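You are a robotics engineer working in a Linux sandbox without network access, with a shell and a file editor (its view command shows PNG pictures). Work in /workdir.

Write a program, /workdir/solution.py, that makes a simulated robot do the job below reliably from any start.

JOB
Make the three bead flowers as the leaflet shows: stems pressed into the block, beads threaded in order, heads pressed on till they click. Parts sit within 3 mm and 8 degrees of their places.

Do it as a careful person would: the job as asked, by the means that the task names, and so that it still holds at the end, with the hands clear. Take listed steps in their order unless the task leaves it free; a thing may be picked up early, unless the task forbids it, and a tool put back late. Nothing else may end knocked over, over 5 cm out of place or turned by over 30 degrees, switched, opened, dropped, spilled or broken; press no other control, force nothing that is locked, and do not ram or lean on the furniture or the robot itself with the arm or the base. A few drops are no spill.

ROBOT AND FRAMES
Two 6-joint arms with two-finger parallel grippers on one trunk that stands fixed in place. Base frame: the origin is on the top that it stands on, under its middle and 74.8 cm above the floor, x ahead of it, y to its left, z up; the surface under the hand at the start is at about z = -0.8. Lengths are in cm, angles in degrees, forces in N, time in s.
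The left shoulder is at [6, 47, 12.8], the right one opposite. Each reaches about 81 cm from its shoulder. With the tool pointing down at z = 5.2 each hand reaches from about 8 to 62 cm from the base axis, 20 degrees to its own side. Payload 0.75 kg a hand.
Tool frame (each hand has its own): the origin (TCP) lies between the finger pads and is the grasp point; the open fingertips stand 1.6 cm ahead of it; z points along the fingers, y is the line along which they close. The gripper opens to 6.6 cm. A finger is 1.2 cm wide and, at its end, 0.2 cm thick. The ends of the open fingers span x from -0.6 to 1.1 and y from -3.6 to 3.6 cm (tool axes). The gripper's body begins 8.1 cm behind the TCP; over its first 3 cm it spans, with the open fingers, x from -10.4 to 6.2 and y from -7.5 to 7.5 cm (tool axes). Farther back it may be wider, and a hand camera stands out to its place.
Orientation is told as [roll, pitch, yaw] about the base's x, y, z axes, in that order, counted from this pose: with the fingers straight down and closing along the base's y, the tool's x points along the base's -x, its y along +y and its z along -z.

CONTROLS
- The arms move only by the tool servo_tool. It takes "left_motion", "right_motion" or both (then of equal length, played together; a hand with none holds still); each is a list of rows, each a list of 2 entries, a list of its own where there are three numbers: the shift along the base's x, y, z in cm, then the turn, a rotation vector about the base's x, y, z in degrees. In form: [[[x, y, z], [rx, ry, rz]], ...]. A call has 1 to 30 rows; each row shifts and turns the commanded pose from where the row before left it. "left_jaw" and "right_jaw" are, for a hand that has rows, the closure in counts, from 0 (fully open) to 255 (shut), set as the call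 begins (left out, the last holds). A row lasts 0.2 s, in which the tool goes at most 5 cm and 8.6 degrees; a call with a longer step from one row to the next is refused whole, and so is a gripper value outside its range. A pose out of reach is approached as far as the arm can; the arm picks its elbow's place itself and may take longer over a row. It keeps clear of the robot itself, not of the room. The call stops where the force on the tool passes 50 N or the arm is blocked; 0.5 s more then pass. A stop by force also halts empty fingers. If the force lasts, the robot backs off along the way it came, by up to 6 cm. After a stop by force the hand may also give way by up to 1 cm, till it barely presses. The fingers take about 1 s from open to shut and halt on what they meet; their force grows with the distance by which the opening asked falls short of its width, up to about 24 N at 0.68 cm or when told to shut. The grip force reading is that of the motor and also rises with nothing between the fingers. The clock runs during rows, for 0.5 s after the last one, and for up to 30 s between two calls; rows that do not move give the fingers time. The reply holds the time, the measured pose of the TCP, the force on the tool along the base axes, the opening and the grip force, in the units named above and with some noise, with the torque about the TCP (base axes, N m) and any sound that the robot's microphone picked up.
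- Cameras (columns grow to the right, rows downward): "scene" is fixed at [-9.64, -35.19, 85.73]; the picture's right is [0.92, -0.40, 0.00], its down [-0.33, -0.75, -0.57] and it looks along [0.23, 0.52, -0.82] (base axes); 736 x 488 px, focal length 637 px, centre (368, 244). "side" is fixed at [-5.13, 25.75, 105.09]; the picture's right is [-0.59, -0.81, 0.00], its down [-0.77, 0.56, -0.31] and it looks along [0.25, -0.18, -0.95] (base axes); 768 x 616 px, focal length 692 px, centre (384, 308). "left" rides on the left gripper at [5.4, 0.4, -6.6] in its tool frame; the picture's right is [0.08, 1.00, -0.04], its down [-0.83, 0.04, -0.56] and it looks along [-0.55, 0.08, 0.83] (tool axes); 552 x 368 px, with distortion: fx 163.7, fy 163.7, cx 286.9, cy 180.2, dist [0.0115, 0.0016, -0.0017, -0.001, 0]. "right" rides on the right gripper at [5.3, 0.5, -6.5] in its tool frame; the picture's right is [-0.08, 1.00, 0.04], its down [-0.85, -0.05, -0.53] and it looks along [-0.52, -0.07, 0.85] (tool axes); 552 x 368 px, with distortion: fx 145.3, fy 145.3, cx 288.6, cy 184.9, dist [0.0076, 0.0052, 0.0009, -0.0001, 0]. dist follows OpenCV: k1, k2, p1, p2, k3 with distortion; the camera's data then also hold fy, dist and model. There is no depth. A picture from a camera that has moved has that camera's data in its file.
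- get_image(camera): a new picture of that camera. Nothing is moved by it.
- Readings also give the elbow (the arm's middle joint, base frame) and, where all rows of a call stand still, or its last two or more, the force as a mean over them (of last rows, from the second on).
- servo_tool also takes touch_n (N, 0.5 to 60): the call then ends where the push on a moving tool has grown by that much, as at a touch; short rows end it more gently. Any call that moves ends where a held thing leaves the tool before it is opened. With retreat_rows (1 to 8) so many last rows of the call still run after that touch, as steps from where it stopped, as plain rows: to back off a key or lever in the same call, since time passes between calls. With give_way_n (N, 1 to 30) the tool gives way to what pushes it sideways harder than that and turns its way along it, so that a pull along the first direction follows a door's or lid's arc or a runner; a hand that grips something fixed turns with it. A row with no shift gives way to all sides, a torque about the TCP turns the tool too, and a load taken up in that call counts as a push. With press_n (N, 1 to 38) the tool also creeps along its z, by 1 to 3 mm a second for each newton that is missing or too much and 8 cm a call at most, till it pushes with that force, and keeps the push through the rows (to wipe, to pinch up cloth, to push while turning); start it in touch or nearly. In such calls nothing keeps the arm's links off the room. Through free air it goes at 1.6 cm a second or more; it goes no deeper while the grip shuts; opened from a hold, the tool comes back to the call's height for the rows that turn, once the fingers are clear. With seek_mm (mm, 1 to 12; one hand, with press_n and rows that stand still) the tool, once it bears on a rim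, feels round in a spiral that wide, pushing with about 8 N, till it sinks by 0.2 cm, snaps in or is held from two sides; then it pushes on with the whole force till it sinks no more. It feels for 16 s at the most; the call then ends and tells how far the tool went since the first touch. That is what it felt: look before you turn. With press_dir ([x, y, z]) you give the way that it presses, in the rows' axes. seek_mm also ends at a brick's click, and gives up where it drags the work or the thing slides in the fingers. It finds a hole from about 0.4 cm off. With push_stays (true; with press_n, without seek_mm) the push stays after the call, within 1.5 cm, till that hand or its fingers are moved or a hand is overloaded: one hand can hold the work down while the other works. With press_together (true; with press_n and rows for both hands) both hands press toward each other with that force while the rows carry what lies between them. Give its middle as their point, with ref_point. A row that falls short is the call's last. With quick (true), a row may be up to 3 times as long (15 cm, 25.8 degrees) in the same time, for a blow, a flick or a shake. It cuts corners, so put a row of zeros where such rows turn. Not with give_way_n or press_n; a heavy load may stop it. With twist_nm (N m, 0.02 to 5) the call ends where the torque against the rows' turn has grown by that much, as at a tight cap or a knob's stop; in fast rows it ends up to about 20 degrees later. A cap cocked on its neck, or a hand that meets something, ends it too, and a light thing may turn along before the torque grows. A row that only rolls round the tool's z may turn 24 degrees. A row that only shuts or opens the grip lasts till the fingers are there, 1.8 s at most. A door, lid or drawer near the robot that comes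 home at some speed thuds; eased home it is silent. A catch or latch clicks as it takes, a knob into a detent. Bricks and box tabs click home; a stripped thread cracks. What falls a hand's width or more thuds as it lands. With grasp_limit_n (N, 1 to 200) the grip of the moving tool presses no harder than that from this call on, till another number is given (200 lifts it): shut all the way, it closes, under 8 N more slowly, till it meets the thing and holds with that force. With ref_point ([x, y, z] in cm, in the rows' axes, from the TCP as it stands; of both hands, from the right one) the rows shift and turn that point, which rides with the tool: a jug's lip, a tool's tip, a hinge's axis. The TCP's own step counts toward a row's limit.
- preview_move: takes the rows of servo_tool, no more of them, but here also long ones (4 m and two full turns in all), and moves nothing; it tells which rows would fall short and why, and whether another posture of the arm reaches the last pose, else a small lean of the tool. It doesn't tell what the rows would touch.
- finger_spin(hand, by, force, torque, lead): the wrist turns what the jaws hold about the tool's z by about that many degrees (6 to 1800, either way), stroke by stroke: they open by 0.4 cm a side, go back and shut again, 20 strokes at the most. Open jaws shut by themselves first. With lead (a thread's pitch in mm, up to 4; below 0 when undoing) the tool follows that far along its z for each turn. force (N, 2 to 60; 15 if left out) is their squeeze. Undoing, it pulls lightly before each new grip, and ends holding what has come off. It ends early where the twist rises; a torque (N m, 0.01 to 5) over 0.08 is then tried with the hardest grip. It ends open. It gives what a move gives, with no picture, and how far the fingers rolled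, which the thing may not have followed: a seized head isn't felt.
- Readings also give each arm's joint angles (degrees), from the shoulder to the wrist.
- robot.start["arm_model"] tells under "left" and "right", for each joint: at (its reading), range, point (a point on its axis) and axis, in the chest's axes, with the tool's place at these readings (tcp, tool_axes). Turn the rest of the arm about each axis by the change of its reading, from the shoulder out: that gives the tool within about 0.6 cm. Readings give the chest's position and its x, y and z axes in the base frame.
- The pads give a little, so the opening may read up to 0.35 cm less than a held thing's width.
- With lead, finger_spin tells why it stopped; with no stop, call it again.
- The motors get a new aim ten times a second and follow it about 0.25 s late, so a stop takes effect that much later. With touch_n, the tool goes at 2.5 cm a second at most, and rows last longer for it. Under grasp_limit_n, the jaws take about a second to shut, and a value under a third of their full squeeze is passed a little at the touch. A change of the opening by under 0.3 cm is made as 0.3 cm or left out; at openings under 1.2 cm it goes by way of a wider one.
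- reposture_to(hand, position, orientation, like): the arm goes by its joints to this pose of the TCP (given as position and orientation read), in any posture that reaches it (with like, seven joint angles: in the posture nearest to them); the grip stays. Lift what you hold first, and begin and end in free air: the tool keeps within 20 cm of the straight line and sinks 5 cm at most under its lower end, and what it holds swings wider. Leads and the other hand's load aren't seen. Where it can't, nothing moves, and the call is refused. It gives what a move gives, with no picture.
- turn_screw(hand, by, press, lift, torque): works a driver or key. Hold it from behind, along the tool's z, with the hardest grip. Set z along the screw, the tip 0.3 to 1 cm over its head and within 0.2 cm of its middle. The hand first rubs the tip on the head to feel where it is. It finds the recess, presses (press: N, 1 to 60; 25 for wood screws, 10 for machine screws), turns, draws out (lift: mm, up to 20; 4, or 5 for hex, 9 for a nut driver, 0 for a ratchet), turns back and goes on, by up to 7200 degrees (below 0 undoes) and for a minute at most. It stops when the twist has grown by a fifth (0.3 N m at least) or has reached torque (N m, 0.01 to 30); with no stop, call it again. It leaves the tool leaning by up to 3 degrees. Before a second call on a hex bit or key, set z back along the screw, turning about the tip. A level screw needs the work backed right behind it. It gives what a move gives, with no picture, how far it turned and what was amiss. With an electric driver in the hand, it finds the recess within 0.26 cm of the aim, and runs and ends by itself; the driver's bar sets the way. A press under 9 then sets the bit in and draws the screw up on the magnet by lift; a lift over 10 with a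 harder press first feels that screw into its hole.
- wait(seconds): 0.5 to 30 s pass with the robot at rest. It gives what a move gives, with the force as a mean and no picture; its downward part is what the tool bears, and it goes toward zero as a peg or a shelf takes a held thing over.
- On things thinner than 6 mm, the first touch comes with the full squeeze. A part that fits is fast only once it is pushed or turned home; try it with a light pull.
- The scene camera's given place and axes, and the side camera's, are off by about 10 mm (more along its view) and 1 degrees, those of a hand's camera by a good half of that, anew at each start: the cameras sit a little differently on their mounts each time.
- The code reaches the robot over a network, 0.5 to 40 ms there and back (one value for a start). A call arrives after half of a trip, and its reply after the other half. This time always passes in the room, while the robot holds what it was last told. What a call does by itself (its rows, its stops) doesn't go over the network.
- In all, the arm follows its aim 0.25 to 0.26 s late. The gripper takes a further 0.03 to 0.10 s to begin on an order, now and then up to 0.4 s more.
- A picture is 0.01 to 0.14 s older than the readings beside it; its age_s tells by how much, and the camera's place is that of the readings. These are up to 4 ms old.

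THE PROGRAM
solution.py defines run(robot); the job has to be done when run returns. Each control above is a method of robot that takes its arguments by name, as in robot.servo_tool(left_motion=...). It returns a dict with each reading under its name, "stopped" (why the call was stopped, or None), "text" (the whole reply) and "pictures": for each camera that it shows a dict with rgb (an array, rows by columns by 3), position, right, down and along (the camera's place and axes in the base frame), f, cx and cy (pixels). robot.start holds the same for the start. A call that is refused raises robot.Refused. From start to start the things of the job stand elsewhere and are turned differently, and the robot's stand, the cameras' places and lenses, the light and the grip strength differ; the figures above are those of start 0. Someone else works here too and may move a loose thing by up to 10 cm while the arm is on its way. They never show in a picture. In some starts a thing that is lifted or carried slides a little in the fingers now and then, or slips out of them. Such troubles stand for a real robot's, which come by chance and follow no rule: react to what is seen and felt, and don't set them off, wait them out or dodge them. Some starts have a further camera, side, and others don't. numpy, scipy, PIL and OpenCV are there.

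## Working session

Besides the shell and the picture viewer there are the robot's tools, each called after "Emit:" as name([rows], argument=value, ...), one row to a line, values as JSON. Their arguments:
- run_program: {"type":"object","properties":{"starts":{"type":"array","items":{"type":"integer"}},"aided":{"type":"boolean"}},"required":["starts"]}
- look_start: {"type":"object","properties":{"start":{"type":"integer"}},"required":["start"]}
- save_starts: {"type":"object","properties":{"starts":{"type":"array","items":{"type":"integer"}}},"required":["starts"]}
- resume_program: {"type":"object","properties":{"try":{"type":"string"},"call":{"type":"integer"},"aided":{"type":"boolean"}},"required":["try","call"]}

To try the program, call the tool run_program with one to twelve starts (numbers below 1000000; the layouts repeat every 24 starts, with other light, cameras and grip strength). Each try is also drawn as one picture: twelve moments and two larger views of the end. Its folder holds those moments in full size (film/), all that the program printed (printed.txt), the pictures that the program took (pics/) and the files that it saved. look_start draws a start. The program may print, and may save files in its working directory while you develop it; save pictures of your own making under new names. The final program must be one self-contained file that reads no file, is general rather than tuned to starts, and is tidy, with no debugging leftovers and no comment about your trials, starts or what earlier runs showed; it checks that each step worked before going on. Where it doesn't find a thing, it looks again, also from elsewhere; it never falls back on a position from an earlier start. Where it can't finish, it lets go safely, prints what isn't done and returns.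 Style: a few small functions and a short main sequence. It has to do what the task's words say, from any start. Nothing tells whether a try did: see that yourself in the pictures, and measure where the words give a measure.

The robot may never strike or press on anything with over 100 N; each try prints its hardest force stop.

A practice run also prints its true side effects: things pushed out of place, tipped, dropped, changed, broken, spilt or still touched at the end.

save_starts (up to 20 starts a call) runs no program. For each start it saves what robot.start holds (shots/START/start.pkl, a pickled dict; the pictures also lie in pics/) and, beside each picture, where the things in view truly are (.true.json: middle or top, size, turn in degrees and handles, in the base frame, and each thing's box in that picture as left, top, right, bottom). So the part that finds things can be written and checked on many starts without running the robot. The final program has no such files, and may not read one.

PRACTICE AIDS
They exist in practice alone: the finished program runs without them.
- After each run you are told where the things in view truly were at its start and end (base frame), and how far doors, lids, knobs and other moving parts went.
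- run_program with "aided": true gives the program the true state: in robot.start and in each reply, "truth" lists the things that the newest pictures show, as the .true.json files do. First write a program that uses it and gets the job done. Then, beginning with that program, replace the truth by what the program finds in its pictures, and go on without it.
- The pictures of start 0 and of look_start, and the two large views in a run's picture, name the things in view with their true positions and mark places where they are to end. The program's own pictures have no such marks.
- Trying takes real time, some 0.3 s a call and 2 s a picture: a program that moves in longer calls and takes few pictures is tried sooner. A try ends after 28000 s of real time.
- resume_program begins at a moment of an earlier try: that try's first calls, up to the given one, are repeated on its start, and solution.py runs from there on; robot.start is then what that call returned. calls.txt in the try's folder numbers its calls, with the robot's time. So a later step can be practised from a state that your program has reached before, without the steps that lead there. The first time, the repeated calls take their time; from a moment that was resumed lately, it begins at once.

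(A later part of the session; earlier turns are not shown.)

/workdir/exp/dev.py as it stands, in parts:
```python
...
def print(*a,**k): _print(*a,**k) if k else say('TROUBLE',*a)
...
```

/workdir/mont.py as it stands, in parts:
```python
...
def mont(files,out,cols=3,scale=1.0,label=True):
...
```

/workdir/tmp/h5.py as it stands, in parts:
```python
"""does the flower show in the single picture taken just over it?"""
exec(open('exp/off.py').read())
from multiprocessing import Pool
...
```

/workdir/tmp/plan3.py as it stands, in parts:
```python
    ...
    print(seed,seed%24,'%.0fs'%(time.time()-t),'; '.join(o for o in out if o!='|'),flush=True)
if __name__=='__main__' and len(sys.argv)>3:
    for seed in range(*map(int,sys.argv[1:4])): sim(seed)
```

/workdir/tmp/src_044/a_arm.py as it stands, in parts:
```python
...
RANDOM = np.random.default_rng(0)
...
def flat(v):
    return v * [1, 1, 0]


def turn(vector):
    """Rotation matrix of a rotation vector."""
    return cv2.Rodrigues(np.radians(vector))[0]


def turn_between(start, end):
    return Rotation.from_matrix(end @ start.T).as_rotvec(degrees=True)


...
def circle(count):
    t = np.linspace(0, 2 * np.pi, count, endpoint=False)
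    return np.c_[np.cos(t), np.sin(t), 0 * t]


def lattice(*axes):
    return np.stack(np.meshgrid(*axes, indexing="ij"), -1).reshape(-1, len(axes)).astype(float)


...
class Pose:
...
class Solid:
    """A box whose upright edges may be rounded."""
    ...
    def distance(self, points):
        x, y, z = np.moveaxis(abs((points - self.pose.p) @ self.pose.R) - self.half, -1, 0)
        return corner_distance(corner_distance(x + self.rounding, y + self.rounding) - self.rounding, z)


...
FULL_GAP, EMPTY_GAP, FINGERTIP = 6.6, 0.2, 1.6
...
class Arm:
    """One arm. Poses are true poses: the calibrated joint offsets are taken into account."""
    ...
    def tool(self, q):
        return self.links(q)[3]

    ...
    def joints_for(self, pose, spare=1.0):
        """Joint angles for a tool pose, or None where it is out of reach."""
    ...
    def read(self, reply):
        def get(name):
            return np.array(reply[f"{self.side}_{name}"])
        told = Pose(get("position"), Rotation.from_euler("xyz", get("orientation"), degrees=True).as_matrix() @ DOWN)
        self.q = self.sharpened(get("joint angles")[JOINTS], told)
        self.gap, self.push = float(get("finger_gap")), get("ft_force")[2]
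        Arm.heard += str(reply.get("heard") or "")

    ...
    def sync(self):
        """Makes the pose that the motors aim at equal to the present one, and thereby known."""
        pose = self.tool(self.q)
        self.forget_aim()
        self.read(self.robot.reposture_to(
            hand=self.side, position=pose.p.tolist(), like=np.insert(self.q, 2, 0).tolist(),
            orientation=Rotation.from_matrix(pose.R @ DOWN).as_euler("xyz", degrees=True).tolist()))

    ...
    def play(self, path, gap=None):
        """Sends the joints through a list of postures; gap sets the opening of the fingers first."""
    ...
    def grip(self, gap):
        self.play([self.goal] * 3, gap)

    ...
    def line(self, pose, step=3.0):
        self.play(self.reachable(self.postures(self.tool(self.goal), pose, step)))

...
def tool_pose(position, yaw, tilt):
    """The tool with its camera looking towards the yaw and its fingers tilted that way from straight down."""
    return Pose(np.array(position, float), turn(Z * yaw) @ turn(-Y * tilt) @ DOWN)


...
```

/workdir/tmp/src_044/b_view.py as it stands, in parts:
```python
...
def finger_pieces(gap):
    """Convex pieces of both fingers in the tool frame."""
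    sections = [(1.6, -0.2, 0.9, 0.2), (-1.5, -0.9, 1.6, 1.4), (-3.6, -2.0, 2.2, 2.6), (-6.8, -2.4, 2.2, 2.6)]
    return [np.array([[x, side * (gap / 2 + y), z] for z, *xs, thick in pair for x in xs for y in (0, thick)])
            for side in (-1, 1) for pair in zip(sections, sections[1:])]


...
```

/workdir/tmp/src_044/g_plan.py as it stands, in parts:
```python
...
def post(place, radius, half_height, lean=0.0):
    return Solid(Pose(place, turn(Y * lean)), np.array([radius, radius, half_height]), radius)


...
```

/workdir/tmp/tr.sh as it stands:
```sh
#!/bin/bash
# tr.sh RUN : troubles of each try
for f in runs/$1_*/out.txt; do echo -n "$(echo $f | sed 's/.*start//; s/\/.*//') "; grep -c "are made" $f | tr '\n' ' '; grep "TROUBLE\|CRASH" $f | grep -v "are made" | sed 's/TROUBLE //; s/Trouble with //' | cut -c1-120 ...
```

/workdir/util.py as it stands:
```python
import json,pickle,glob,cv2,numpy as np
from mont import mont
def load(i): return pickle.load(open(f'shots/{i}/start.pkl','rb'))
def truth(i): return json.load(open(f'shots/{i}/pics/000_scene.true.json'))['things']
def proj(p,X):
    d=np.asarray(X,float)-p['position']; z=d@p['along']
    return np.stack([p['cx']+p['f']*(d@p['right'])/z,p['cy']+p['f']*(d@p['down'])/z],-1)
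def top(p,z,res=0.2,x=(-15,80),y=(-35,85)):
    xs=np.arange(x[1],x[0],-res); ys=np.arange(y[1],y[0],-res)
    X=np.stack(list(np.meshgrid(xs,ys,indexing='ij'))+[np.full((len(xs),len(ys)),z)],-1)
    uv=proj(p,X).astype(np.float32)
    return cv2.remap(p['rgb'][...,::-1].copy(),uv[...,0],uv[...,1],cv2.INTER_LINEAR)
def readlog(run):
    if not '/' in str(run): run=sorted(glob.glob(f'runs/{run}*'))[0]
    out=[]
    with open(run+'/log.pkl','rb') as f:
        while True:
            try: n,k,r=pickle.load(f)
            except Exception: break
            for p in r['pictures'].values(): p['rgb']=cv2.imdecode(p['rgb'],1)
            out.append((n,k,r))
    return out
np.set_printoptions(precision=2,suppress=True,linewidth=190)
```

Emit:
run_program(starts=[192,193,194,195,196,197,198,199,200,201,202,203])

```text
start 192: the program ran to its end; ended at 921 s after 920 calls; force stops 0; side effects: none; picture: runs/044_start192/film.png
truly, at the start (base frame, cm): flower block middle [32.2, 12.3, 0.8], turned -107.0 degrees; round bead middle [21.5, -0.4, 0.3], turned 167.0 degrees; disc bead middle [13.6, 24.7, -0.2], turned -56.0 degrees; round bead middle [44.3, 11.0, 0.3], turned 152.0 degrees; cube bead middle [0.7, -9.6, 0.2], turned -97.0 degrees; round bead middle [24.9, -5.9, 0.3], turned -177.0 degrees; barrel bead middle [13.4, 11.3, 0.5], turned -71.0 degrees; disc bead middle [12.1, 32.5, -0.2], turned -151.0 degrees; round bead middle [16.1, -12.4, 0.3], turned 88.0 degrees; barrel bead middle [47.4, 20.3, 0.5], turned -8.0 degrees; round bead middle [14.4, 15.7, 0.3], turned 86.0 degrees; cube bead middle [29.2, 36.4, 0.2], turned 78.0 degrees; round bead middle [34.4, -19.0, 0.3], turned -108.0 degrees; short stem middle [45.5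, 41.3, 4.4], turned -24.0 degrees; forget-me-not head middle [31.0, -3.0, 0.7], turned -91.0 degrees; long stem middle [50.4, 37.6, 6.7], turned -126.0 degrees
truly, at the end (base frame, cm): flower block middle [32.1, 12.3, 0.8], turned -108.0 degrees; round bead middle [32.1, 12.4, 5.5], turned -126.0 degrees; disc bead middle [34.3, 19.1, 5.2], turned -56.0 degrees; round bead middle [29.9, 5.5, 6.1], turned 137.0 degrees; cube bead middle [30.0, 5.6, 8.2], turned -135.0 degrees; round bead middle [34.3, 19.0, 3.5], turned 156.0 degrees; barrel bead middle [32.2, 12.3, 7.9], turned -40.0 degrees; disc bead middle [32.2, 12.4, 9.8], turned -86.0 degrees; round bead middle [32.2, 12.3, 11.4], turned 100.0 degrees; barrel bead middle [30.0, 5.5, 3.8], turned -22.0 degrees; round bead middle [34.3, 19.0, 6.8], turned 106.0 degrees; cube bead middle [32.2, 12.3, 3.5], turned 33.0 degrees; round bead middle [30.0, 5.5, 10.2], turned -98.0 degrees; short stem middle [34.3, 19.0, 4.8], turned 6.0 degrees; forget-me-not head middle [34.3, 19.0, 9.6], turned -42.0 degrees; long stem middle [32.1, 12.3, 7.1], turned -164.0 degrees

start 193: the program ran to its end; ended at 1060 s after 1073 calls; force stops 0; side effects: none; picture: runs/044_start193/film.png
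truly, at the start (base frame, cm): flower block middle [35.5, 9.1, 1.1], turned -101.0 degrees; round bead middle [27.0, -9.6, 0.5], turned -15.0 degrees; disc bead middle [25.7, 0.0, 0.1], turned -36.0 degrees; round bead middle [48.6, 23.0, 0.5], turned 5.0 degrees; cube bead middle [33.5, -16.0, 0.5], turned -13.0 degrees; round bead middle [13.3, 17.9, 0.5], turned -160.0 degrees; barrel bead middle [27.9, -15.9, 0.8], turned -102.0 degrees; disc bead middle [51.6, 55.2, 0.1], turned -91.0 degrees; round bead middle [45.6, 12.5, 0.5], turned 154.0 degrees; barrel bead middle [26.7, 25.2, 0.8], turned 25.0 degrees; round bead middle [31.1, 53.1, 0.5], turned -109.0 degrees; cube bead middle [41.9, -2.2, 0.5], turned -154.0 degrees; round bead middle [22.5, 17.9, 0.5], turned -20.0 degrees; short stem middle [42.4, 44.0, 4.5], turned 129.0 degrees; forget-me-not head middle [21.2, 36.1, 0.9], turned -173.0 degrees; long stem middle [47.4, 41.1, 6.8], turned -119.0 degrees
truly, at the end (base frame, cm): flower block middle [35.8, 8.5, 1.0], turned -101.0 degrees; round bead middle [37.1, 15.3, 3.7], turned -4.0 degrees; disc bead middle [35.7, 8.4, 9.9], turned -59.0 degrees; round bead middle [34.5, 1.7, 6.2], turned -12.0 degrees; cube bead middle [34.5, 1.7, 8.3], turned -23.0 degrees; round bead middle [35.8, 8.5, 5.6], turned -130.0 degrees; barrel bead middle [35.7, 8.5, 8.0], turned -37.0 degrees; disc bead middle [37.1, 15.3, 5.3], turned 22.0 degrees; round bead middle [35.8, 8.5, 11.5], turned 147.0 degrees; barrel bead middle [34.5, 1.7, 3.9], turned -10.0 degrees; round bead middle [37.1, 15.3, 6.9], turned -110.0 degrees; cube bead middle [35.8, 8.5, 3.6], turned 45.0 degrees; round bead middle [34.5, 1.6, 10.3], turned -18.0 degrees; short stem middle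 [37.1, 15.3, 5.0], turned 118.0 degrees; forget-me-not head middle [37.1, 15.3, 9.7], turned -160.0 degrees; long stem middle [35.8, 8.5, 7.2], turned -158.0 degrees

start 194: the program ran to its end; ended at 990 s after 972 calls; force stops 0; side effects: none; picture: runs/044_start194/film.png
truly, at the start (base frame, cm): flower block middle [29.8, 7.4, 1.2], turned 86.0 degrees; round bead middle [48.0, 35.5, 0.7], turned 52.0 degrees; disc bead middle [28.9, 23.5, 0.2], turned -7.0 degrees; round bead middle [30.6, -21.9, 0.7], turned 121.0 degrees; cube bead middle [38.8, 23.1, 0.6], turned 108.0 degrees; round bead middle [30.4, -11.5, 0.7], turned -14.0 degrees; barrel bead middle [16.7, 21.7, 0.9], turned -62.0 degrees; disc bead middle [21.3, 26.8, 0.2], turned 8.0 degrees; round bead middle [12.1, 11.6, 0.7], turned -12.0 degrees; barrel bead middle [8.4, 0.5, 0.9], turned -136.0 degrees; round bead middle [21.7, 13.3, 0.7], turned 90.0 degrees; cube bead middle [37.9, 13.2, 0.6], turned -154.0 degrees; round bead middle [12.8, -14.5, 0.7], turned 177.0 degrees; short stem middle [28.1, 45.8, 4.9], turned 124.0 degrees; forget-me-not head middle [40.0, 3.2, 1.1], turned 86.0 degrees; long stem middle [40.5, 42.9, 7.3], turned -103.0 degrees
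truly, at the end (base frame, cm): flower block middle [29.9, 7.1, 1.2], turned 85.0 degrees; round bead middle [29.3, -0.1, 4.0], turned 7.0 degrees; disc bead middle [29.9, 7.2, 10.5], turned -142.0 degrees; round bead middle [30.6, 14.3, 6.7], turned -175.0 degrees; cube bead middle [29.9, 7.1, 3.9], turned 123.0 degrees; round bead middle [29.9, 7.1, 6.1], turned -14.0 degrees; barrel bead middle [30.0, 7.2, 8.5], turned -65.0 degrees; disc bead middle [29.3, -0.1, 5.7], turned 1.0 degrees; round bead middle [30.0, 7.1, 12.2], turned 15.0 degrees; barrel bead middle [30.5, 14.4, 4.2], turned -136.0 degrees; round bead middle [29.3, -0.1, 7.4], turned -121.0 degrees; cube bead middle [30.6, 14.4, 8.8], turned 134.0 degrees; round bead middle [30.6, 14.4, 10.9], turned -165.0 degrees; short stem middle [29.3, -0.1, 5.3], turned 64.0 degrees; forget-me-not head middle [29.3, -0.1, 10.3], turned 59.0 degrees; long stem middle [29.9, 7.1, 7.7], turned -164.0 degrees

start 195: the program ran to its end; ended at 739 s after 641 calls; force stops 0; side effects: none; picture: runs/044_start195/film.png
truly, at the start (base frame, cm): flower block middle [36.2, 21.4, 0.9], turned 168.0 degrees; round bead middle [40.3, 40.3, 0.3], turned 8.0 degrees; disc bead middle [18.4, 3.7, -0.2], turned -74.0 degrees; round bead middle [46.2, -1.4, 0.3], turned 96.0 degrees; cube bead middle [37.3, -7.8, 0.2], turned 119.0 degrees; round bead middle [26.2, 11.4, 0.3], turned 149.0 degrees; barrel bead middle [10.8, -5.4, 0.5], turned 93.0 degrees; disc bead middle [18.2, 60.7, -0.2], turned -39.0 degrees; round bead middle [23.9, 40.8, 0.3], turned 11.0 degrees; barrel bead middle [7.5, 29.3, 0.5], turned 154.0 degrees; round bead middle [17.2, 13.1, 0.3], turned 142.0 degrees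; cube bead middle [38.7, 12.4, 0.2], turned 10.0 degrees; round bead middle [30.9, 33.0, 0.3], turned -64.0 degrees; short stem middle [29.8, 55.5, 4.6], turned -80.0 degrees; forget-me-not head middle [36.4, 47.1, 0.7], turned -136.0 degrees; long stem middle [41.2, 61.9, 7.1], turned -60.0 degrees
truly, at the end (base frame, cm): flower block middle [36.2, 21.4, 0.9], turned 168.0 degrees; round bead middle [40.3, 40.3, 0.3], turned 8.0 degrees; disc bead middle [18.4, 3.7, -0.2], turned -74.0 degrees; round bead middle [46.2, -1.4, 0.3], turned 96.0 degrees; cube bead middle [37.3, -7.8, 0.2], turned 119.0 degrees; round bead middle [43.6, 19.8, 3.7], turned 155.0 degrees; barrel bead middle [10.8, -5.4, 0.5], turned 93.0 degrees; disc bead middle [18.2, 60.7, -0.2], turned -39.0 degrees; round bead middle [23.9, 40.8, 0.3], turned 11.0 degrees; barrel bead middle [7.5, 29.3, 0.5], turned 154.0 degrees; round bead middle [17.2, 13.1, 0.3], turned 142.0 degrees; cube bead middle [38.7, 12.4, 0.2], turned 10.0 degrees; round bead middle [30.9, 33.0, 0.3], turned -64.0 degrees; short stem middle [43.5, 19.8, 5.1], turned -144.0 degrees; forget-me-not head middle [36.4, 47.1, 0.7], turned -136.0 degrees; long stem middle [36.2, 21.4, 7.5], turned -61.0 degrees

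start 196: the program ran to its end; ended at 977 s after 974 calls; force stops 0; side effects: none; picture: runs/044_start196/film.png
truly, at the start (base frame, cm): flower block middle [24.2, 11.1, 1.2], turned 1.0 degrees; round bead middle [36.3, 55.5, 0.7], turned 165.0 degrees; disc bead middle [38.0, 1.9, 0.3], turned 169.0 degrees; round bead middle [30.8, -7.2, 0.7], turned -48.0 degrees; cube bead middle [40.8, 39.8, 0.7], turned 3.0 degrees; round bead middle [32.2, -1.8, 0.7], turned -133.0 degrees; barrel bead middle [26.9, -9.4, 1.0], turned 45.0 degrees; disc bead middle [26.2, 47.8, 0.3], turned -108.0 degrees; round bead middle [57.3, 49.1, 0.7], turned 83.0 degrees; barrel bead middle [22.1, 34.7, 1.0], turned -83.0 degrees; round bead middle [42.8, 11.3, 0.7], turned 4.0 degrees; cube bead middle [47.6, 38.3, 0.7], turned -33.0 degrees; round bead middle [44.0, -12.4, 0.7], turned -134.0 degrees; short stem middle [35.3, 48.5, 4.7], turned 34.0 degrees; forget-me-not head middle [34.1, -13.5, 1.1], turned -19.0 degrees; long stem middle [46.5, 45.4, 7.0], turned -105.0 degrees
truly, at the end (base frame, cm): flower block middle [24.2, 11.2, 1.2], turned 1.0 degrees; round bead middle [31.1, 11.3, 10.4], turned -121.0 degrees; disc bead middle [24.1, 11.2, 10.0], turned -172.0 degrees; round bead middle [31.1, 11.3, 6.4], turned -15.0 degrees; cube bead middle [24.2, 11.2, 3.8], turned 44.0 degrees; round bead middle [24.2, 11.2, 5.8], turned -112.0 degrees; barrel bead middle [24.1, 11.2, 8.1], turned 63.0 degrees; disc bead middle [17.3, 11.1, 5.5], turned -151.0 degrees; round bead middle [24.2, 11.2, 11.6], turned 50.0 degrees; barrel bead middle [31.1, 11.4, 4.1], turned -89.0 degrees; round bead middle [17.3, 11.1, 7.1], turned 14.0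 degrees; cube bead middle [31.1, 11.3, 8.4], turned -151.0 degrees; round bead middle [17.3, 11.1, 3.8], turned -34.0 degrees; short stem middle [17.3, 11.1, 5.1], turned -36.0 degrees; forget-me-not head middle [17.3, 11.1, 9.8], turned -57.0 degrees; long stem middle [24.2, 11.2, 7.4], turned -163.0 degrees

start 197: the program ran to its end; ended at 873 s after 885 calls; force stops 0; side effects: none; picture: runs/044_start197/film.png
truly, at the start (base frame, cm): flower block middle [27.0, 21.3, 1.1], turned -88.0 degrees; round bead middle [33.6, 3.7, 0.6], turned -115.0 degrees; disc bead middle [20.0, 35.6, 0.1], turned 165.0 degrees; round bead middle [36.0, 28.7, 0.6], turned 138.0 degrees; cube bead middle [21.1, 5.3, 0.5], turned 97.0 degrees; round bead middle [40.6, 28.8, 0.6], turned 37.0 degrees; barrel bead middle [10.3, 32.1, 0.8], turned -6.0 degrees; disc bead middle [52.9, 50.6, 0.1], turned 87.0 degrees; round bead middle [25.7, 38.0, 0.6], turned -5.0 degrees; barrel bead middle [35.4, 15.4, 0.8], turned -159.0 degrees; round bead middle [9.1, 15.8, 0.6], turned 141.0 degrees; cube bead middle [9.4, -12.4, 0.5], turned -174.0 degrees; round bead middle [41.8, 3.5, 0.6], turned 114.0 degrees; short stem middle [29.8, 57.8, 4.8], turned 89.0 degrees; forget-me-not head middle [42.5, 11.8, 1.0], turned 98.0 degrees; long stem middle [35.8, 60.1, 7.2], turned -68.0 degrees
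truly, at the end (base frame, cm): flower block middle [27.4, 20.4, 1.1], turned -88.0 degrees; round bead middle [27.4, 20.5, 5.9], turned -119.0 degrees; disc bead middle [27.1, 27.7, 5.6], turned 100.0 degrees; round bead middle [27.1, 27.6, 7.3], turned 106.0 degrees; cube bead middle [27.5, 20.5, 3.8], turned 125.0 degrees; round bead middle [27.1, 27.6, 3.9], turned 18.0 degrees; barrel bead middle [27.5, 20.4, 8.4], turned 53.0 degrees; disc bead middle [27.4, 20.4, 10.3], turned -86.0 degrees; round bead middle [27.4, 20.4, 12.0], turned -7.0 degrees; barrel bead middle [27.7, 13.2, 4.1], turned 119.0 degrees; round bead middle [27.7, 13.2, 6.6], turned -172.0 degrees; cube bead middle [27.6, 13.1, 8.7], turned -135.0 degrees; round bead middle [27.6, 13.2, 10.8], turned 110.0 degrees; short stem middle [27.1, 27.6, 5.2], turned 69.0 degrees; forget-me-not head middle [27.1, 27.6, 10.2], turned 76.0 degrees; long stem middle [27.4, 20.4, 7.6], turned -58.0 degrees

start 198: the program ran to its end; ended at 1057 s after 1039 calls; force stops 0; side effects: none; picture: runs/044_start198/film.png
truly, at the start (base frame, cm): flower block middle [29.5, 16.5, 1.3], turned 162.0 degrees; round bead middle [56.2, 38.2, 0.7], turned -53.0 degrees; disc bead middle [11.9, 1.0, 0.3], turned 31.0 degrees; round bead middle [27.0, 42.1, 0.7], turned -93.0 degrees; cube bead middle [31.3, -15.0, 0.7], turned 156.0 degrees; round bead middle [35.9, -6.4, 0.7], turned 144.0 degrees; barrel bead middle [11.1, 35.0, 1.0], turned 50.0 degrees; disc bead middle [19.8, 32.8, 0.3], turned -178.0 degrees; round bead middle [19.0, -7.5, 0.7], turned -146.0 degrees; barrel bead middle [26.1, 1.8, 1.0], turned -36.0 degrees; round bead middle [10.5, -4.1, 0.7], turned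 -2.0 degrees; cube bead middle [42.7, -12.7, 0.7], turned 79.0 degrees; round bead middle [34.2, -10.9, 0.7], turned -171.0 degrees; short stem middle [31.4, 54.6, 5.0], turned 105.0 degrees; forget-me-not head middle [43.7, 27.2, 1.2], turned -10.0 degrees; long stem middle [37.2, 52.6, 7.5], turned -108.0 degrees
truly, at the end (base frame, cm): flower block middle [29.4, 16.4, 1.3], turned 161.0 degrees; round bead middle [36.4, 14.0, 4.1], turned -151.0 degrees; disc bead middle [29.4, 16.4, 10.7], turned 14.0 degrees; round bead middle [36.4, 14.0, 7.6], turned -129.0 degrees; cube bead middle [29.5, 16.4, 4.1], turned -144.0 degrees; round bead middle [29.4, 16.5, 6.2], turned 120.0 degrees; barrel bead middle [29.4, 16.5, 8.7], turned 30.0 degrees; disc bead middle [36.4, 14.0, 5.8], turned -172.0 degrees; round bead middle [29.4, 16.5, 12.4], turned -119.0 degrees; barrel bead middle [22.4, 18.8, 4.4], turned -40.0 degrees; round bead middle [22.4, 18.8, 6.9], turned 2.0 degrees; cube bead middle [22.4, 18.8, 9.0], turned -70.0 degrees; round bead middle [22.4, 18.8, 11.2], turned -136.0 degrees; short stem middle [36.4, 14.0, 5.5], turned 124.0 degrees; forget-me-not head middle [36.4, 14.0, 10.5], turned -29.0 degrees; long stem middle [29.4, 16.4, 7.9], turned -107.0 degrees

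start 199: the program ran to its end; ended at 1141 s after 1133 calls; force stops 0; side effects: none; picture: runs/044_start199/film.png
truly, at the start (base frame, cm): flower block middle [33.6, 4.7, 0.9], turned -12.0 degrees; round bead middle [40.9, -4.4, 0.4], turned 43.0 degrees; disc bead middle [17.1, 21.4, 0.0], turned 73.0 degrees; round bead middle [35.1, -11.8, 0.4], turned 132.0 degrees; cube bead middle [39.1, 20.7, 0.4], turned -10.0 degrees; round bead middle [21.7, 28.2, 0.4], turned 18.0 degrees; barrel bead middle [29.3, -17.0, 0.7], turned 20.0 degrees; disc bead middle [50.7, 46.1, 0.0], turned 52.0 degrees; round bead middle [30.2, -7.9, 0.4], turned 141.0 degrees; barrel bead middle [18.6, 8.2, 0.7], turned 37.0 degrees; round bead middle [27.1, -4.8, 0.4], turned -129.0 degrees; cube bead middle [38.4, -19.6, 0.4], turned -128.0 degrees; round bead middle [26.0, 17.7, 0.4], turned 8.0 degrees; short stem middle [43.3, 34.6, 4.3], turned 89.0 degrees; forget-me-not head middle [53.3, -22.3, 0.8], turned -50.0 degrees; long stem middle [54.5, 34.9, 6.5], turned -88.0 degrees
truly, at the end (base frame, cm): flower block middle [33.7, 4.3, 0.9], turned -11.0 degrees; round bead middle [27.2, 5.6, 3.4], turned 64.0 degrees; disc bead middle [33.8, 4.3, 9.3], turned 73.0 degrees; round bead middle [27.2, 5.5, 6.5], turned 150.0 degrees; cube bead middle [40.2, 3.0, 7.8], turned -44.0 degrees; round bead middle [40.2, 3.0, 9.8], turned 64.0 degrees; barrel bead middle [33.7, 4.3, 7.5], turned 4.0 degrees; disc bead middle [27.2, 5.5, 5.0], turned 70.0 degrees; round bead middle [33.7, 4.3, 10.9], turned 144.0 degrees; barrel bead middle [40.2, 3.0, 3.7], turned 59.0 degrees; round bead middle [40.2, 3.0, 5.9], turned -124.0 degrees; cube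 bead middle [33.7, 4.3, 3.4], turned -35.0 degrees; round bead middle [33.7, 4.3, 5.3], turned 8.0 degrees; short stem middle [27.2, 5.6, 4.7], turned 57.0 degrees; forget-me-not head middle [27.2, 5.6, 9.2], turned -82.0 degrees; long stem middle [33.7, 4.3, 6.8], turned -124.0 degrees

start 200: the program ran to its end; ended at 899 s after 924 calls; force stops 0; side effects: none; picture: runs/044_start200/film.png
truly, at the start (base frame, cm): flower block middle [27.0, 20.6, 1.4], turned 166.0 degrees; round bead middle [21.5, 11.3, 0.8], turned 34.0 degrees; disc bead middle [34.4, -11.7, 0.3], turned 23.0 degrees; round bead middle [48.7, 38.2, 0.8], turned 70.0 degrees; cube bead middle [50.1, 27.4, 0.8], turned 70.0 degrees; round bead middle [26.1, 6.4, 0.8], turned -100.0 degrees; barrel bead middle [26.9, 11.4, 1.1], turned 0.0 degrees; disc bead middle [37.6, 33.2, 0.3], turned -108.0 degrees; round bead middle [26.7, 29.1, 0.8], turned -39.0 degrees; barrel bead middle [43.7, 11.0, 1.1], turned -122.0 degrees; round bead middle [34.1, -7.1, 0.8], turned 117.0 degrees; cube bead middle [15.2, 8.9, 0.8], turned -6.0 degrees; round bead middle [32.5, -3.2, 0.8], turned -111.0 degrees; short stem middle [49.1, 46.6, 5.2], turned -58.0 degrees; forget-me-not head middle [44.1, 1.7, 1.3], turned -154.0 degrees; long stem middle [55.2, 44.8, 7.7], turned -106.0 degrees
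truly, at the end (base frame, cm): flower block middle [27.1, 20.5, 1.4], turned 166.0 degrees; round bead middle [27.2, 20.5, 6.4], turned 14.0 degrees; disc bead middle [27.2, 20.5, 11.0], turned 22.0 degrees; round bead middle [34.5, 18.8, 7.8], turned -8.0 degrees; cube bead middle [27.1, 20.5, 4.2], turned 46.0 degrees; round bead middle [19.8, 22.4, 11.5], turned -81.0 degrees; barrel bead middle [27.2, 20.5, 8.9], turned 84.0 degrees; disc bead middle [34.5, 18.7, 6.0], turned -120.0 degrees; round bead middle [27.2, 20.5, 12.7], turned -165.0 degrees; barrel bead middle [19.9, 22.3, 4.5], turned -144.0 degrees; round bead middle [19.9, 22.3, 7.1], turned 140.0 degrees; cube bead middle [19.9, 22.3, 9.3], turned 33.0 degrees; round bead middle [34.4, 18.7, 4.3], turned -79.0 degrees; short stem middle [34.5, 18.7, 5.7], turned -118.0 degrees; forget-me-not head middle [34.5, 18.7, 10.8], turned -133.0 degrees; long stem middle [27.1, 20.5, 8.1], turned -165.0 degrees

start 201: the program ran to its end; ended at 929 s after 961 calls; force stops 0; side effects: none; picture: runs/044_start201/film.png
truly, at the start (base frame, cm): flower block middle [18.7, 21.6, 1.0], turned -106.0 degrees; round bead middle [34.7, 20.9, 0.4], turned 147.0 degrees; disc bead middle [31.1, 11.9, -0.1], turned 31.0 degrees; round bead middle [48.4, 53.9, 0.4], turned -104.0 degrees; cube bead middle [8.2, 10.7, 0.3], turned -99.0 degrees; round bead middle [31.3, 6.3, 0.4], turned 1.0 degrees; barrel bead middle [43.9, 37.5, 0.6], turned 174.0 degrees; disc bead middle [25.9, 40.5, -0.1], turned -17.0 degrees; round bead middle [42.6, 17.2, 0.4], turned -24.0 degrees; barrel bead middle [49.6, 12.5, 0.6], turned -150.0 degrees; round bead middle [54.3, 52.0, 0.4], turned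 -59.0 degrees; cube bead middle [36.5, 1.2, 0.3], turned 167.0 degrees; round bead middle [29.7, -5.7, 0.4], turned 85.0 degrees; short stem middle [21.7, 55.5, 4.8], turned 94.0 degrees; forget-me-not head middle [28.3, 47.6, 0.8], turned -152.0 degrees; long stem middle [33.8, 60.7, 7.3], turned -66.0 degrees
truly, at the end (base frame, cm): flower block middle [18.7, 21.4, 1.0], turned -106.0 degrees; round bead middle [20.9, 28.6, 3.8], turned 134.0 degrees; disc bead middle [18.7, 21.3, 10.6], turned 38.0 degrees; round bead middle [20.8, 28.6, 7.4], turned -171.0 degrees; cube bead middle [16.6, 14.1, 8.8], turned -149.0 degrees; round bead middle [18.8, 21.4, 6.0], turned 16.0 degrees; barrel bead middle [18.8, 21.3, 8.5], turned 128.0 degrees; disc bead middle [20.8, 28.6, 5.6], turned -14.0 degrees; round bead middle [18.7, 21.3, 12.3], turned 14.0 degrees; barrel bead middle [16.7, 14.1, 4.1], turned 166.0 degrees; round bead middle [16.6, 14.1, 6.6], turned 179.0 degrees; cube bead middle [18.6, 21.3, 3.8], turned 173.0 degrees; round bead middle [16.6, 14.0, 11.0], turned 69.0 degrees; short stem middle [20.8, 28.6, 5.2], turned 55.0 degrees; forget-me-not head middle [20.8, 28.6, 10.4], turned 160.0 degrees; long stem middle [18.7, 21.4, 7.7], turned -84.0 degrees

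start 202: the program ran to its end; ended at 909 s after 929 calls; force stops 0; side effects: none; picture: runs/044_start202/film.png
truly, at the start (base frame, cm): flower block middle [32.9, 19.2, 1.1], turned -106.0 degrees; round bead middle [44.8, 15.5, 0.5], turned -51.0 degrees; disc bead middle [25.1, -12.9, 0.1], turned 160.0 degrees; round bead middle [18.4, 33.0, 0.5], turned 78.0 degrees; cube bead middle [41.9, -12.0, 0.5], turned 25.0 degrees; round bead middle [14.0, 8.8, 0.5], turned 103.0 degrees; barrel bead middle [8.8, -7.5, 0.8], turned 163.0 degrees; disc bead middle [44.2, 31.0, 0.1], turned 87.0 degrees; round bead middle [44.6, 8.4, 0.5], turned -163.0 degrees; barrel bead middle [36.7, -0.6, 0.8], turned -104.0 degrees; round bead middle [19.0, 22.7, 0.5], turned -178.0 degrees; cube bead middle [36.9, 54.0, 0.5], turned -177.0 degrees; round bead middle [26.8, 0.2, 0.5], turned 89.0 degrees; short stem middle [36.0, 45.7, 4.5], turned 4.0 degrees; forget-me-not head middle [33.2, 35.1, 0.9], turned -102.0 degrees; long stem middle [41.4, 44.1, 6.7], turned -105.0 degrees
truly, at the end (base frame, cm): flower block middle [32.8, 19.2, 1.1], turned -106.0 degrees; round bead middle [34.7, 25.6, 3.6], turned -58.0 degrees; disc bead middle [32.8, 19.2, 9.7], turned -168.0 degrees; round bead middle [34.7, 25.6, 6.8], turned 92.0 degrees; cube bead middle [30.8, 12.6, 8.1], turned 34.0 degrees; round bead middle [32.7, 19.2, 5.6], turned 121.0 degrees; barrel bead middle [32.8, 19.2, 7.8], turned -143.0 degrees; disc bead middle [34.7, 25.6, 5.2], turned 72.0 degrees; round bead middle [32.8, 19.2, 11.3], turned -155.0 degrees; barrel bead middle [30.9, 12.7, 3.9], turned -100.0 degrees; round bead middle [30.8, 12.6, 6.2], turned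 -170.0 degrees; cube bead middle [32.8, 19.2, 3.6], turned -102.0 degrees; round bead middle [30.8, 12.7, 10.1], turned 58.0 degrees; short stem middle [34.7, 25.7, 4.9], turned 13.0 degrees; forget-me-not head middle [34.7, 25.7, 9.5], turned -128.0 degrees; long stem middle [32.8, 19.2, 7.1], turned -145.0 degrees

start 203: the program ran to its end; ended at 958 s after 1013 calls; force stops 0; side effects: none; picture: runs/044_start203/film.png
truly, at the start (base frame, cm): flower block middle [29.1, 20.8, 1.1], turned -83.0 degrees; round bead middle [32.0, 3.1, 0.5], turned -142.0 degrees; disc bead middle [24.9, -11.6, 0.0], turned -150.0 degrees; round bead middle [25.8, 37.7, 0.5], turned -47.0 degrees; cube bead middle [53.3, -0.5, 0.5], turned 36.0 degrees; round bead middle [14.9, 13.5, 0.5], turned -40.0 degrees; barrel bead middle [15.8, -12.5, 0.8], turned 4.0 degrees; disc bead middle [32.5, 57.6, 0.0], turned -5.0 degrees; round bead middle [14.6, 23.6, 0.5], turned 22.0 degrees; barrel bead middle [38.5, 39.1, 0.8], turned -107.0 degrees; round bead middle [40.7, 28.0, 0.5], turned -132.0 degrees; cube bead middle [37.0, 19.2, 0.5], turned -30.0 degrees; round bead middle [26.2, -0.3, 0.5], turned 158.0 degrees; short stem middle [36.2, 48.0, 4.7], turned 31.0 degrees; forget-me-not head middle [20.8, 3.0, 0.9], turned 141.0 degrees; long stem middle [47.6, 52.9, 7.1], turned -66.0 degrees
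truly, at the end (base frame, cm): flower block middle [29.0, 20.8, 1.1], turned -83.0 degrees; round bead middle [29.9, 13.7, 10.6], turned -136.0 degrees; disc bead middle [29.0, 20.8, 10.2], turned -126.0 degrees; round bead middle [28.2, 28.0, 7.1], turned -43.0 degrees; cube bead middle [30.0, 13.8, 8.5], turned 74.0 degrees; round bead middle [29.0, 20.8, 5.8], turned -30.0 degrees; barrel bead middle [29.0, 20.8, 8.2], turned 25.0 degrees; disc bead middle [28.1, 27.9, 5.5], turned -12.0 degrees; round bead middle [29.1, 20.9, 11.9], turned 45.0 degrees; barrel bead middle [29.9, 13.7, 4.0], turned -126.0 degrees; round bead middle [30.0, 13.8, 6.4], turned -172.0 degrees; cube bead middle [29.1, 20.9, 3.7], turned -48.0 degrees; round bead middle [28.2, 27.9, 3.8], turned 143.0 degrees; forget-me-not head middle [28.1, 28.0, 10.0], turned 148.0 degrees; long stem middle [29.0, 20.8, 7.5], turned -124.0 degrees; tulip head middle [29.0, 20.8, 15.6], turned -58.0 degrees
```

```bash
cd /workdir; sh tmp/tr.sh 044; grep "MOVE\|!!\|see" runs/044_start195/out.txt | tail -22 | sed 's/err \[nan.*//; s/left hand out of reach, approached as far as the arm can//' | cut -c1-170
```

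```text
192 1 
193 1 [272 275s] the green bead: the green bead is no longer where it was
194 1 
195 0 [292 294s] the orange bead: the robot is in its own way
[347 365s] the orange bead: the robot is in its own way
[411 441s] the orange bead: the robot is in its own way
[468 511s] the orange bead: the robot is in its own way
[530 587s] the orange bead: the robot is in its own way
[582 661s] the orange bead: the robot is in its own way
196 1 
197 1 
198 1 [690 700s] the yellow bead: the robot is in its own way
199 1 [749 723s] the yellow bead: the yellow bead is no longer where it was
200 1 
201 1 [559 530s] the purple bead: the purple bead is no longer where it was
202 1 
203 1 
[172 191s]    see 3 moved [-0.71 -0.38  0.07] lean 0.44 cert 0.82 
[218 229s] MOVE green stem left shift 0.75 PRESS -> [36.03 21.38 16.86] 0
[234 243s]    !! ['heard: snap']
[236 244s] MOVE green bead left mount 1.66 [26.05 11.27  1.3 ] 0 -> [43.38 19.92  9.22] 0
[244 251s]    see 3 moved [-0.09 -0.01  0.02] lean 0.04 cert 0.87 
[280 281s] MOVE orange bead left mount 9.19 [17.68 60.26  0.96] -10 -> [43.54 19.77  9.36] -10
[287 290s]    see 3 moved [-0.04 -0.03  0.33] lean 0.02 cert 0.78 
[292 294s]    !! [": row 1 (row 1: the arm would meet the robot's body; short by 0.5 cm and 0.0 degrees)"]
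[342 355s] MOVE orange bead left mount 13.89 [18.44 60.43  0.88] -30 -> [43.1  19.06  9.14] -30
[347 365s]    !! [": row 2 (row 2: the arm would meet the robot's body; short by 0.6 cm and 0.0 degrees)"]
[399 426s] MOVE orange bead left mount 14.06 [17.71 60.21  1.05] -10 -> [43.76 20.13  9.25] -10
[407 437s]    see 3 moved [-0.07  0.02  0.19] lean 0.03 cert 0.82 
[411 441s]    !! [": row 1 (row 1: the arm would meet the robot's body; short by 0.3 cm and 0.0 degrees)"]
[463 501s] MOVE orange bead left mount 18.79 [18.43 60.46  0.8 ] -30 -> [43.65 21.07  9.09] -30
[468 511s]    !! [": row 2 (row 2: the arm would meet the robot's body; short by 1.2 cm and 0.0 degrees)"]
[518 570s] MOVE orange bead left mount 30.10 [17.71 60.23  0.96] -10 -> [42.67 20.11  9.21] -10
[526 584s]    see 3 moved [-0.06 -0.02  0.39] lean 0.01 cert 0.82 
[530 587s]    !! [": row 1 (row 1: the arm would meet the robot's body; short by 0.3 cm and 0.0 degrees)"]
[578 647s] MOVE orange bead left mount 31.19 [17.92 60.41  1.2 ] 30 -> [43.37 20.66  9.5 ] 30
[582 661s]    !! [": row 2 (row 2: the arm would meet the robot's body; short by 0.3 cm and 0.0 degrees)"]
[634 725s] MOVE orange bead left shift 35.19 [18.48 60.38  0.92] -30 -> [26.6  11.14  0.85] -30
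[639 736s]    !! [": row 2 (row 2: the arm would meet the robot's body; short by 0.8 cm and 0.0 degrees)"]
```

```bash
cd /workdir && python - <<'EOF'
import cv2,glob
im=cv2.imread('runs/044_start195/pics/000_scene.png');print(im.shape)
cv2.imwrite('tmp/a.png',im)
EOF
```

```text
(488, 736, 3)
```

View /workdir/tmp/a.png

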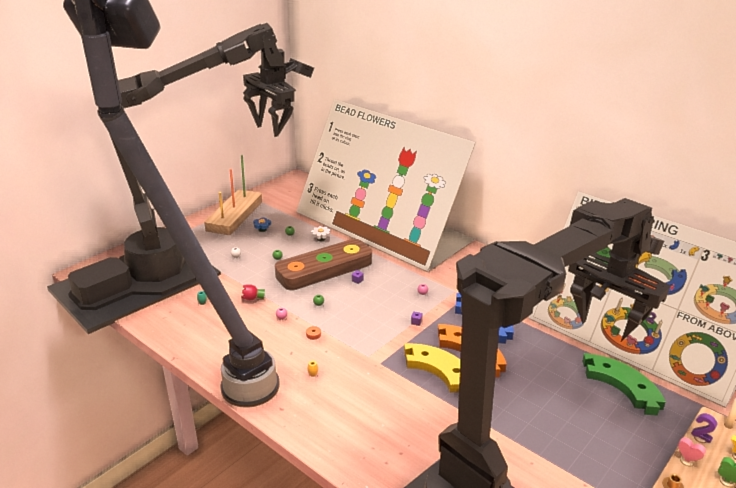

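```bash
cd /workdir && cat > exp/e_prev.py <<'EOF'


def run(robot):
    import pickle
    arm = Arm(robot, "left"); arm.sync(); rng = np.random.default_rng(int(robot.start["left_position"][0] * 100)); out = []
    arm.play([arm.joints_for(tool_pose([32, 42, 22], 0, 0))], FULL_GAP)
    t0 = time.time()
    for gap in (6.6, 1.5):
        arm.grip(gap)
        for call in range(130):
            poses = []
            x = np.array([rng.uniform(13, 21), rng.uniform(-110, 70), rng.uniform(0, 12), rng.uniform(-170, 170), rng.uniform(-30, 30)])
            for k in range(400):
                y = np.clip(x + rng.normal(0, [1.5, 7, 2, 12, 6]), [10, -115, -0.5, -178, -50], [24, 75, 16, 178, 50])
                pose = tool_pose(flat(arm.shoulder) + turn(Z * y[1]) @ [y[0], 0, y[2]], y[1] + y[3], y[4])
                if arm.joints_for(pose, 2) is not None:
                    poses.append(pose); x = y
                if len(poses) == 24: break
            if not poses: continue
            chain = [arm.tool(arm.aim)] + poses
            rows = [[(b.p - a.p).tolist(), turn_between(a.R, b.R).tolist()] for a, b in zip(chain, chain[1:])]
            try: r = robot.preview_move(left_motion=rows)
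            except robot.Refused as e: print(e); continue
            out.append((gap, [(p.p, p.R) for p in poses], r["text"]))
        pickle.dump(out, open("prev.pkl", "wb")); print(time.time() - t0)
EOF
cat src/a_arm.py exp/e_prev.py > solution.py
```

```text
(no output)
```

Emit:
run_program(starts=[195], aided=true)

```text
start 195: the program ran to its end; ended at 7 s after 264 calls; force stops 0; side effects: none; picture: runs/045_start195/film.png
truly, at the start (base frame, cm): flower block middle [36.2, 21.4, 0.9], turned 168.0 degrees; round bead middle [40.3, 40.3, 0.3], turned 8.0 degrees; disc bead middle [18.4, 3.7, -0.2], turned -74.0 degrees; round bead middle [46.2, -1.4, 0.3], turned 96.0 degrees; cube bead middle [37.3, -7.8, 0.2], turned 119.0 degrees; round bead middle [26.2, 11.4, 0.3], turned 149.0 degrees; barrel bead middle [10.8, -5.4, 0.5], turned 93.0 degrees; disc bead middle [18.2, 60.7, -0.2], turned -39.0 degrees; round bead middle [23.9, 40.8, 0.3], turned 11.0 degrees; barrel bead middle [7.5, 29.3, 0.5], turned 154.0 degrees; round bead middle [17.2, 13.1, 0.3], turned 142.0 degrees; cube bead middle [38.7, 12.4, 0.2], turned 10.0 degrees; round bead middle [30.9, 33.0, 0.3], turned -64.0 degrees; short stem middle [29.8, 55.5, 4.6], turned -80.0 degrees; forget-me-not head middle [36.4, 47.1, 0.7], turned -136.0 degrees; long stem middle [41.2, 61.9, 7.1], turned -60.0 degrees
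truly, at the end (base frame, cm): flower block middle [36.2, 21.4, 0.9], turned 168.0 degrees; round bead middle [40.3, 40.3, 0.3], turned 8.0 degrees; disc bead middle [18.4, 3.7, -0.2], turned -74.0 degrees; round bead middle [46.2, -1.4, 0.3], turned 96.0 degrees; cube bead middle [37.3, -7.8, 0.2], turned 119.0 degrees; round bead middle [26.2, 11.4, 0.3], turned 149.0 degrees; barrel bead middle [10.8, -5.4, 0.5], turned 93.0 degrees; disc bead middle [18.2, 60.7, -0.2], turned -39.0 degrees; round bead middle [23.9, 40.8, 0.3], turned 11.0 degrees; barrel bead middle [7.5, 29.3, 0.5], turned 154.0 degrees; round bead middle [17.2, 13.1, 0.3], turned 142.0 degrees; cube bead middle [38.7, 12.4, 0.2], turned 10.0 degrees; round bead middle [30.9, 33.0, 0.3], turned -64.0 degrees; short stem middle [29.8, 55.5, 4.6], turned -80.0 degrees; forget-me-not head middle [36.4, 47.1, 0.7], turned -136.0 degrees; long stem middle [41.2, 61.9, 7.1], turned -60.0 degrees
52.66172003746033
99.1350781917572
```

```bash
cd /workdir && tail -3 runs/045_start195/printed.txt | cut -c1-200; python -c "
import pickle
o=pickle.load(open('runs/045_start195/prev.pkl','rb'));print(len(o))
for x in o[:4]: print(x[2][:700]);print('--')"
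```

```text
52.66172003746033
99.1350781917572
260
left hand would fall short: row 1, 2, 3, 4, 5, 6, 7, 8, 9, 10, 12, 13, 14, 17, 18, 19, 20, 21, 22, 23, 24 (row 1: the arm would meet the robot's body; short by 4.2 cm and 3.0 degrees; no clear posture reaches the last pose from here)
--
left hand would fall short: row 1, 2, 3, 4, 5, 6, 7, 8, 9, 10, 11, 12, 16, 17, 18 (row 1: the arm would meet the robot's body; short by 4.0 cm and 24.0 degrees; another posture of the arm reaches the last pose)
--
left hand would fall short: row 2, 3, 4, 5, 6, 7, 8, 9, 10, 11, 12, 13, 14, 15, 16, 17, 18, 19, 20, 21, 22, 23, 24 (row 2: the arm would meet the robot's body; short by 3.7 cm and 15.0 degrees; no clear posture reaches the last pose from here)
--
left hand would fall short: row 1, 2, 3, 4, 5, 6, 7, 8, 9, 10, 11, 12, 13, 14, 15, 16, 17, 18, 19, 20, 21, 22, 23, 24 (row 1: the arm would meet the robot's body; short by 2.2 cm and 9.0 degrees; another posture of the arm reaches the last pose)
--
```

```bash
cd /workdir && export OMP_NUM_THREADS=1 OPENBLAS_NUM_THREADS=1 && cat > tmp/sc4.py <<'EOF'
exec(open('exp/off.py').read())
class Rb: start=load(0)
arm=Arm(Rb,'left');D=[]
for gap,poses,text in pickle.load(open('runs/045_start195/prev.pkl','rb')):
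    m=re.search(r'short: row ([\d, ]+)\(',text);short=[int(x) for x in m.group(1).split(',')] if m else []
    if m and 'would meet' not in text: continue
    for i,(p,R) in enumerate(poses):
        bad=i+1 in short
        if not bad or (i>0 and i not in short): D.append((gap,Pose(p,R),bad))
bad=np.array([d[2] for d in D]);gaps=np.array([d[0] for d in D]);P=np.array([d[1].p-flat(arm.shoulder) for d in D]);R=np.array([d[1].R for d in D]);Q=np.array([arm.joints_for(d[1],0) for d in D])
if __name__=='__main__' and len(sys.argv)>1:
    print(len(D),bad.sum())
    ims=[]
    pts=np.concatenate([np.concatenate([d[1](x) for x in finger_pieces(d[0])]+[d[1](lattice([-3.6,2.5],np.linspace(-7.4,7.4,5),[-6.9,-10.3]))]) for d in D if not d[2]])-flat(arm.shoulder)
    for z in (0,2,4,6,8,10,13,16):
        im=np.full((300,300,3),255,np.uint8)
        for k in range(-20,21,5): cv2.line(im,(150+7*k,0),(150+7*k,300),(200,220,255) if k else (0,0,255));cv2.line(im,(0,150+7*k),(300,150+7*k),(200,220,255) if k else (0,0,255))
        for p in pts[(pts[:,2]>z)&(pts[:,2]<z+2)]: cv2.circle(im,(int(150+7*p[0]),int(150-7*p[1])),1,(0,0,0),-1)
        cv2.putText(im,'z %d-%d'%(z,z+2),(2,14),0,.5,(255,0,0));ims.append(im)
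    mont(ims,'tmp/a.png',4)
EOF
python tmp/sc4.py v
```

```text
3678 194
```

View /workdir/tmp/a.png

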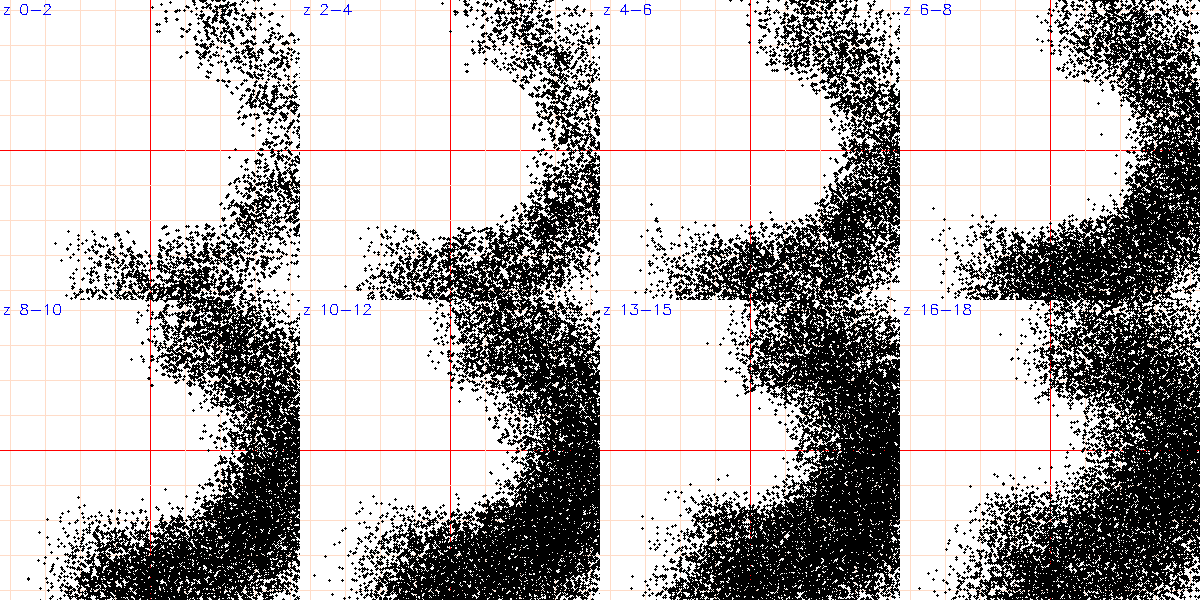

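```bash
cd /workdir && export OMP_NUM_THREADS=1 OPENBLAS_NUM_THREADS=1 && cat > tmp/sc5.py <<'EOF'
exec(open('tmp/sc4.py').read().replace("if not bad or (i>0 and i not in short): D","if not bad or (i>0 and i not in short) or (i<23 and i+2 not in short): D"))
from scipy.optimize import minimize
print(len(D),bad.sum());s=np.where(bad,1,-1);w=np.where(bad,2,1)
def world(pts): return P[:,None]+np.einsum('nij,nkj->nki',R,pts)
def cloud(g):
    f=np.array([np.concatenate(finger_pieces(x)) for x in (1.5,6.6)])[(g>3).astype(int)]
    n=len(P);T=lambda a:np.tile(a,(n,1,1))
    return [world(f),world(T(lattice([-3.6,2.5],np.linspace(-7.4,7.4,7),[-6.9,-10.3]))),world(T(lattice([-11,-6.3],[-2.3,2.3],[-9,-14])))]
def report(name,d,x0):
    r=min((minimize(lambda v:np.sum(w*np.minimum(np.logaddexp(0,3*s*d(v)),6)),np.array(x0,float)*(1+k*RANDOM.normal(0,.1,len(x0))),method='BFGS',options=dict(maxiter=60,eps=1e-3)) for k in (0,1)),key=lambda r:r.fun);e=d(r.x)
    print(name,round(r.fun),r.x,'missed bad',(e[bad]>0).sum(),(e[bad]>1).sum(),'false bad',(e[~bad]<0).sum(),(e[~bad]<-1).sum(),flush=True);return r.x
for nm,g in (('gap',gaps),('open',gaps*0+6.6),('shut',gaps*0)):
    C=cloud(g)
    report('cyl '+nm,lambda v:np.min([post(0*Z,v[0],v[1]).distance(c).min(1)-m for c,m in zip(C,v[2:])],0),[9,8,2,2,2])
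    report('box '+nm,lambda v:np.min([Solid(Pose(-6*X),np.array([v[0]+6,v[1],v[2]]),v[3]).distance(c).min(1)-m for c,m in zip(C,v[4:])],0),[9,9,7,3,2,2,2])
EOF
timeout 550 python tmp/sc5.py
```

```text
3816 332
cyl gap 1127 [12.88 10.1  -0.86 -1.54 -1.33] missed bad 112 53 false bad 151 13
box gap 1099 [12.34 11.55 10.11  7.95 -0.84 -1.55 -1.41] missed bad 115 49 false bad 163 8
cyl open 1297 [12.88 10.44 -1.63 -1.33 -1.48] missed bad 124 60 false bad 168 29
box open 1293 [12.06 11.47 10.46  8.82 -1.36 -1.17 -1.49] missed bad 119 59 false bad 178 33
cyl shut 1245 [13.53 11.03 -1.19 -2.15 -2.44] missed bad 126 56 false bad 173 30
box shut 1199 [13.69 13.03 10.76 10.11 -1.49 -2.53 -2.32] missed bad 119 53 false bad 169 21
```

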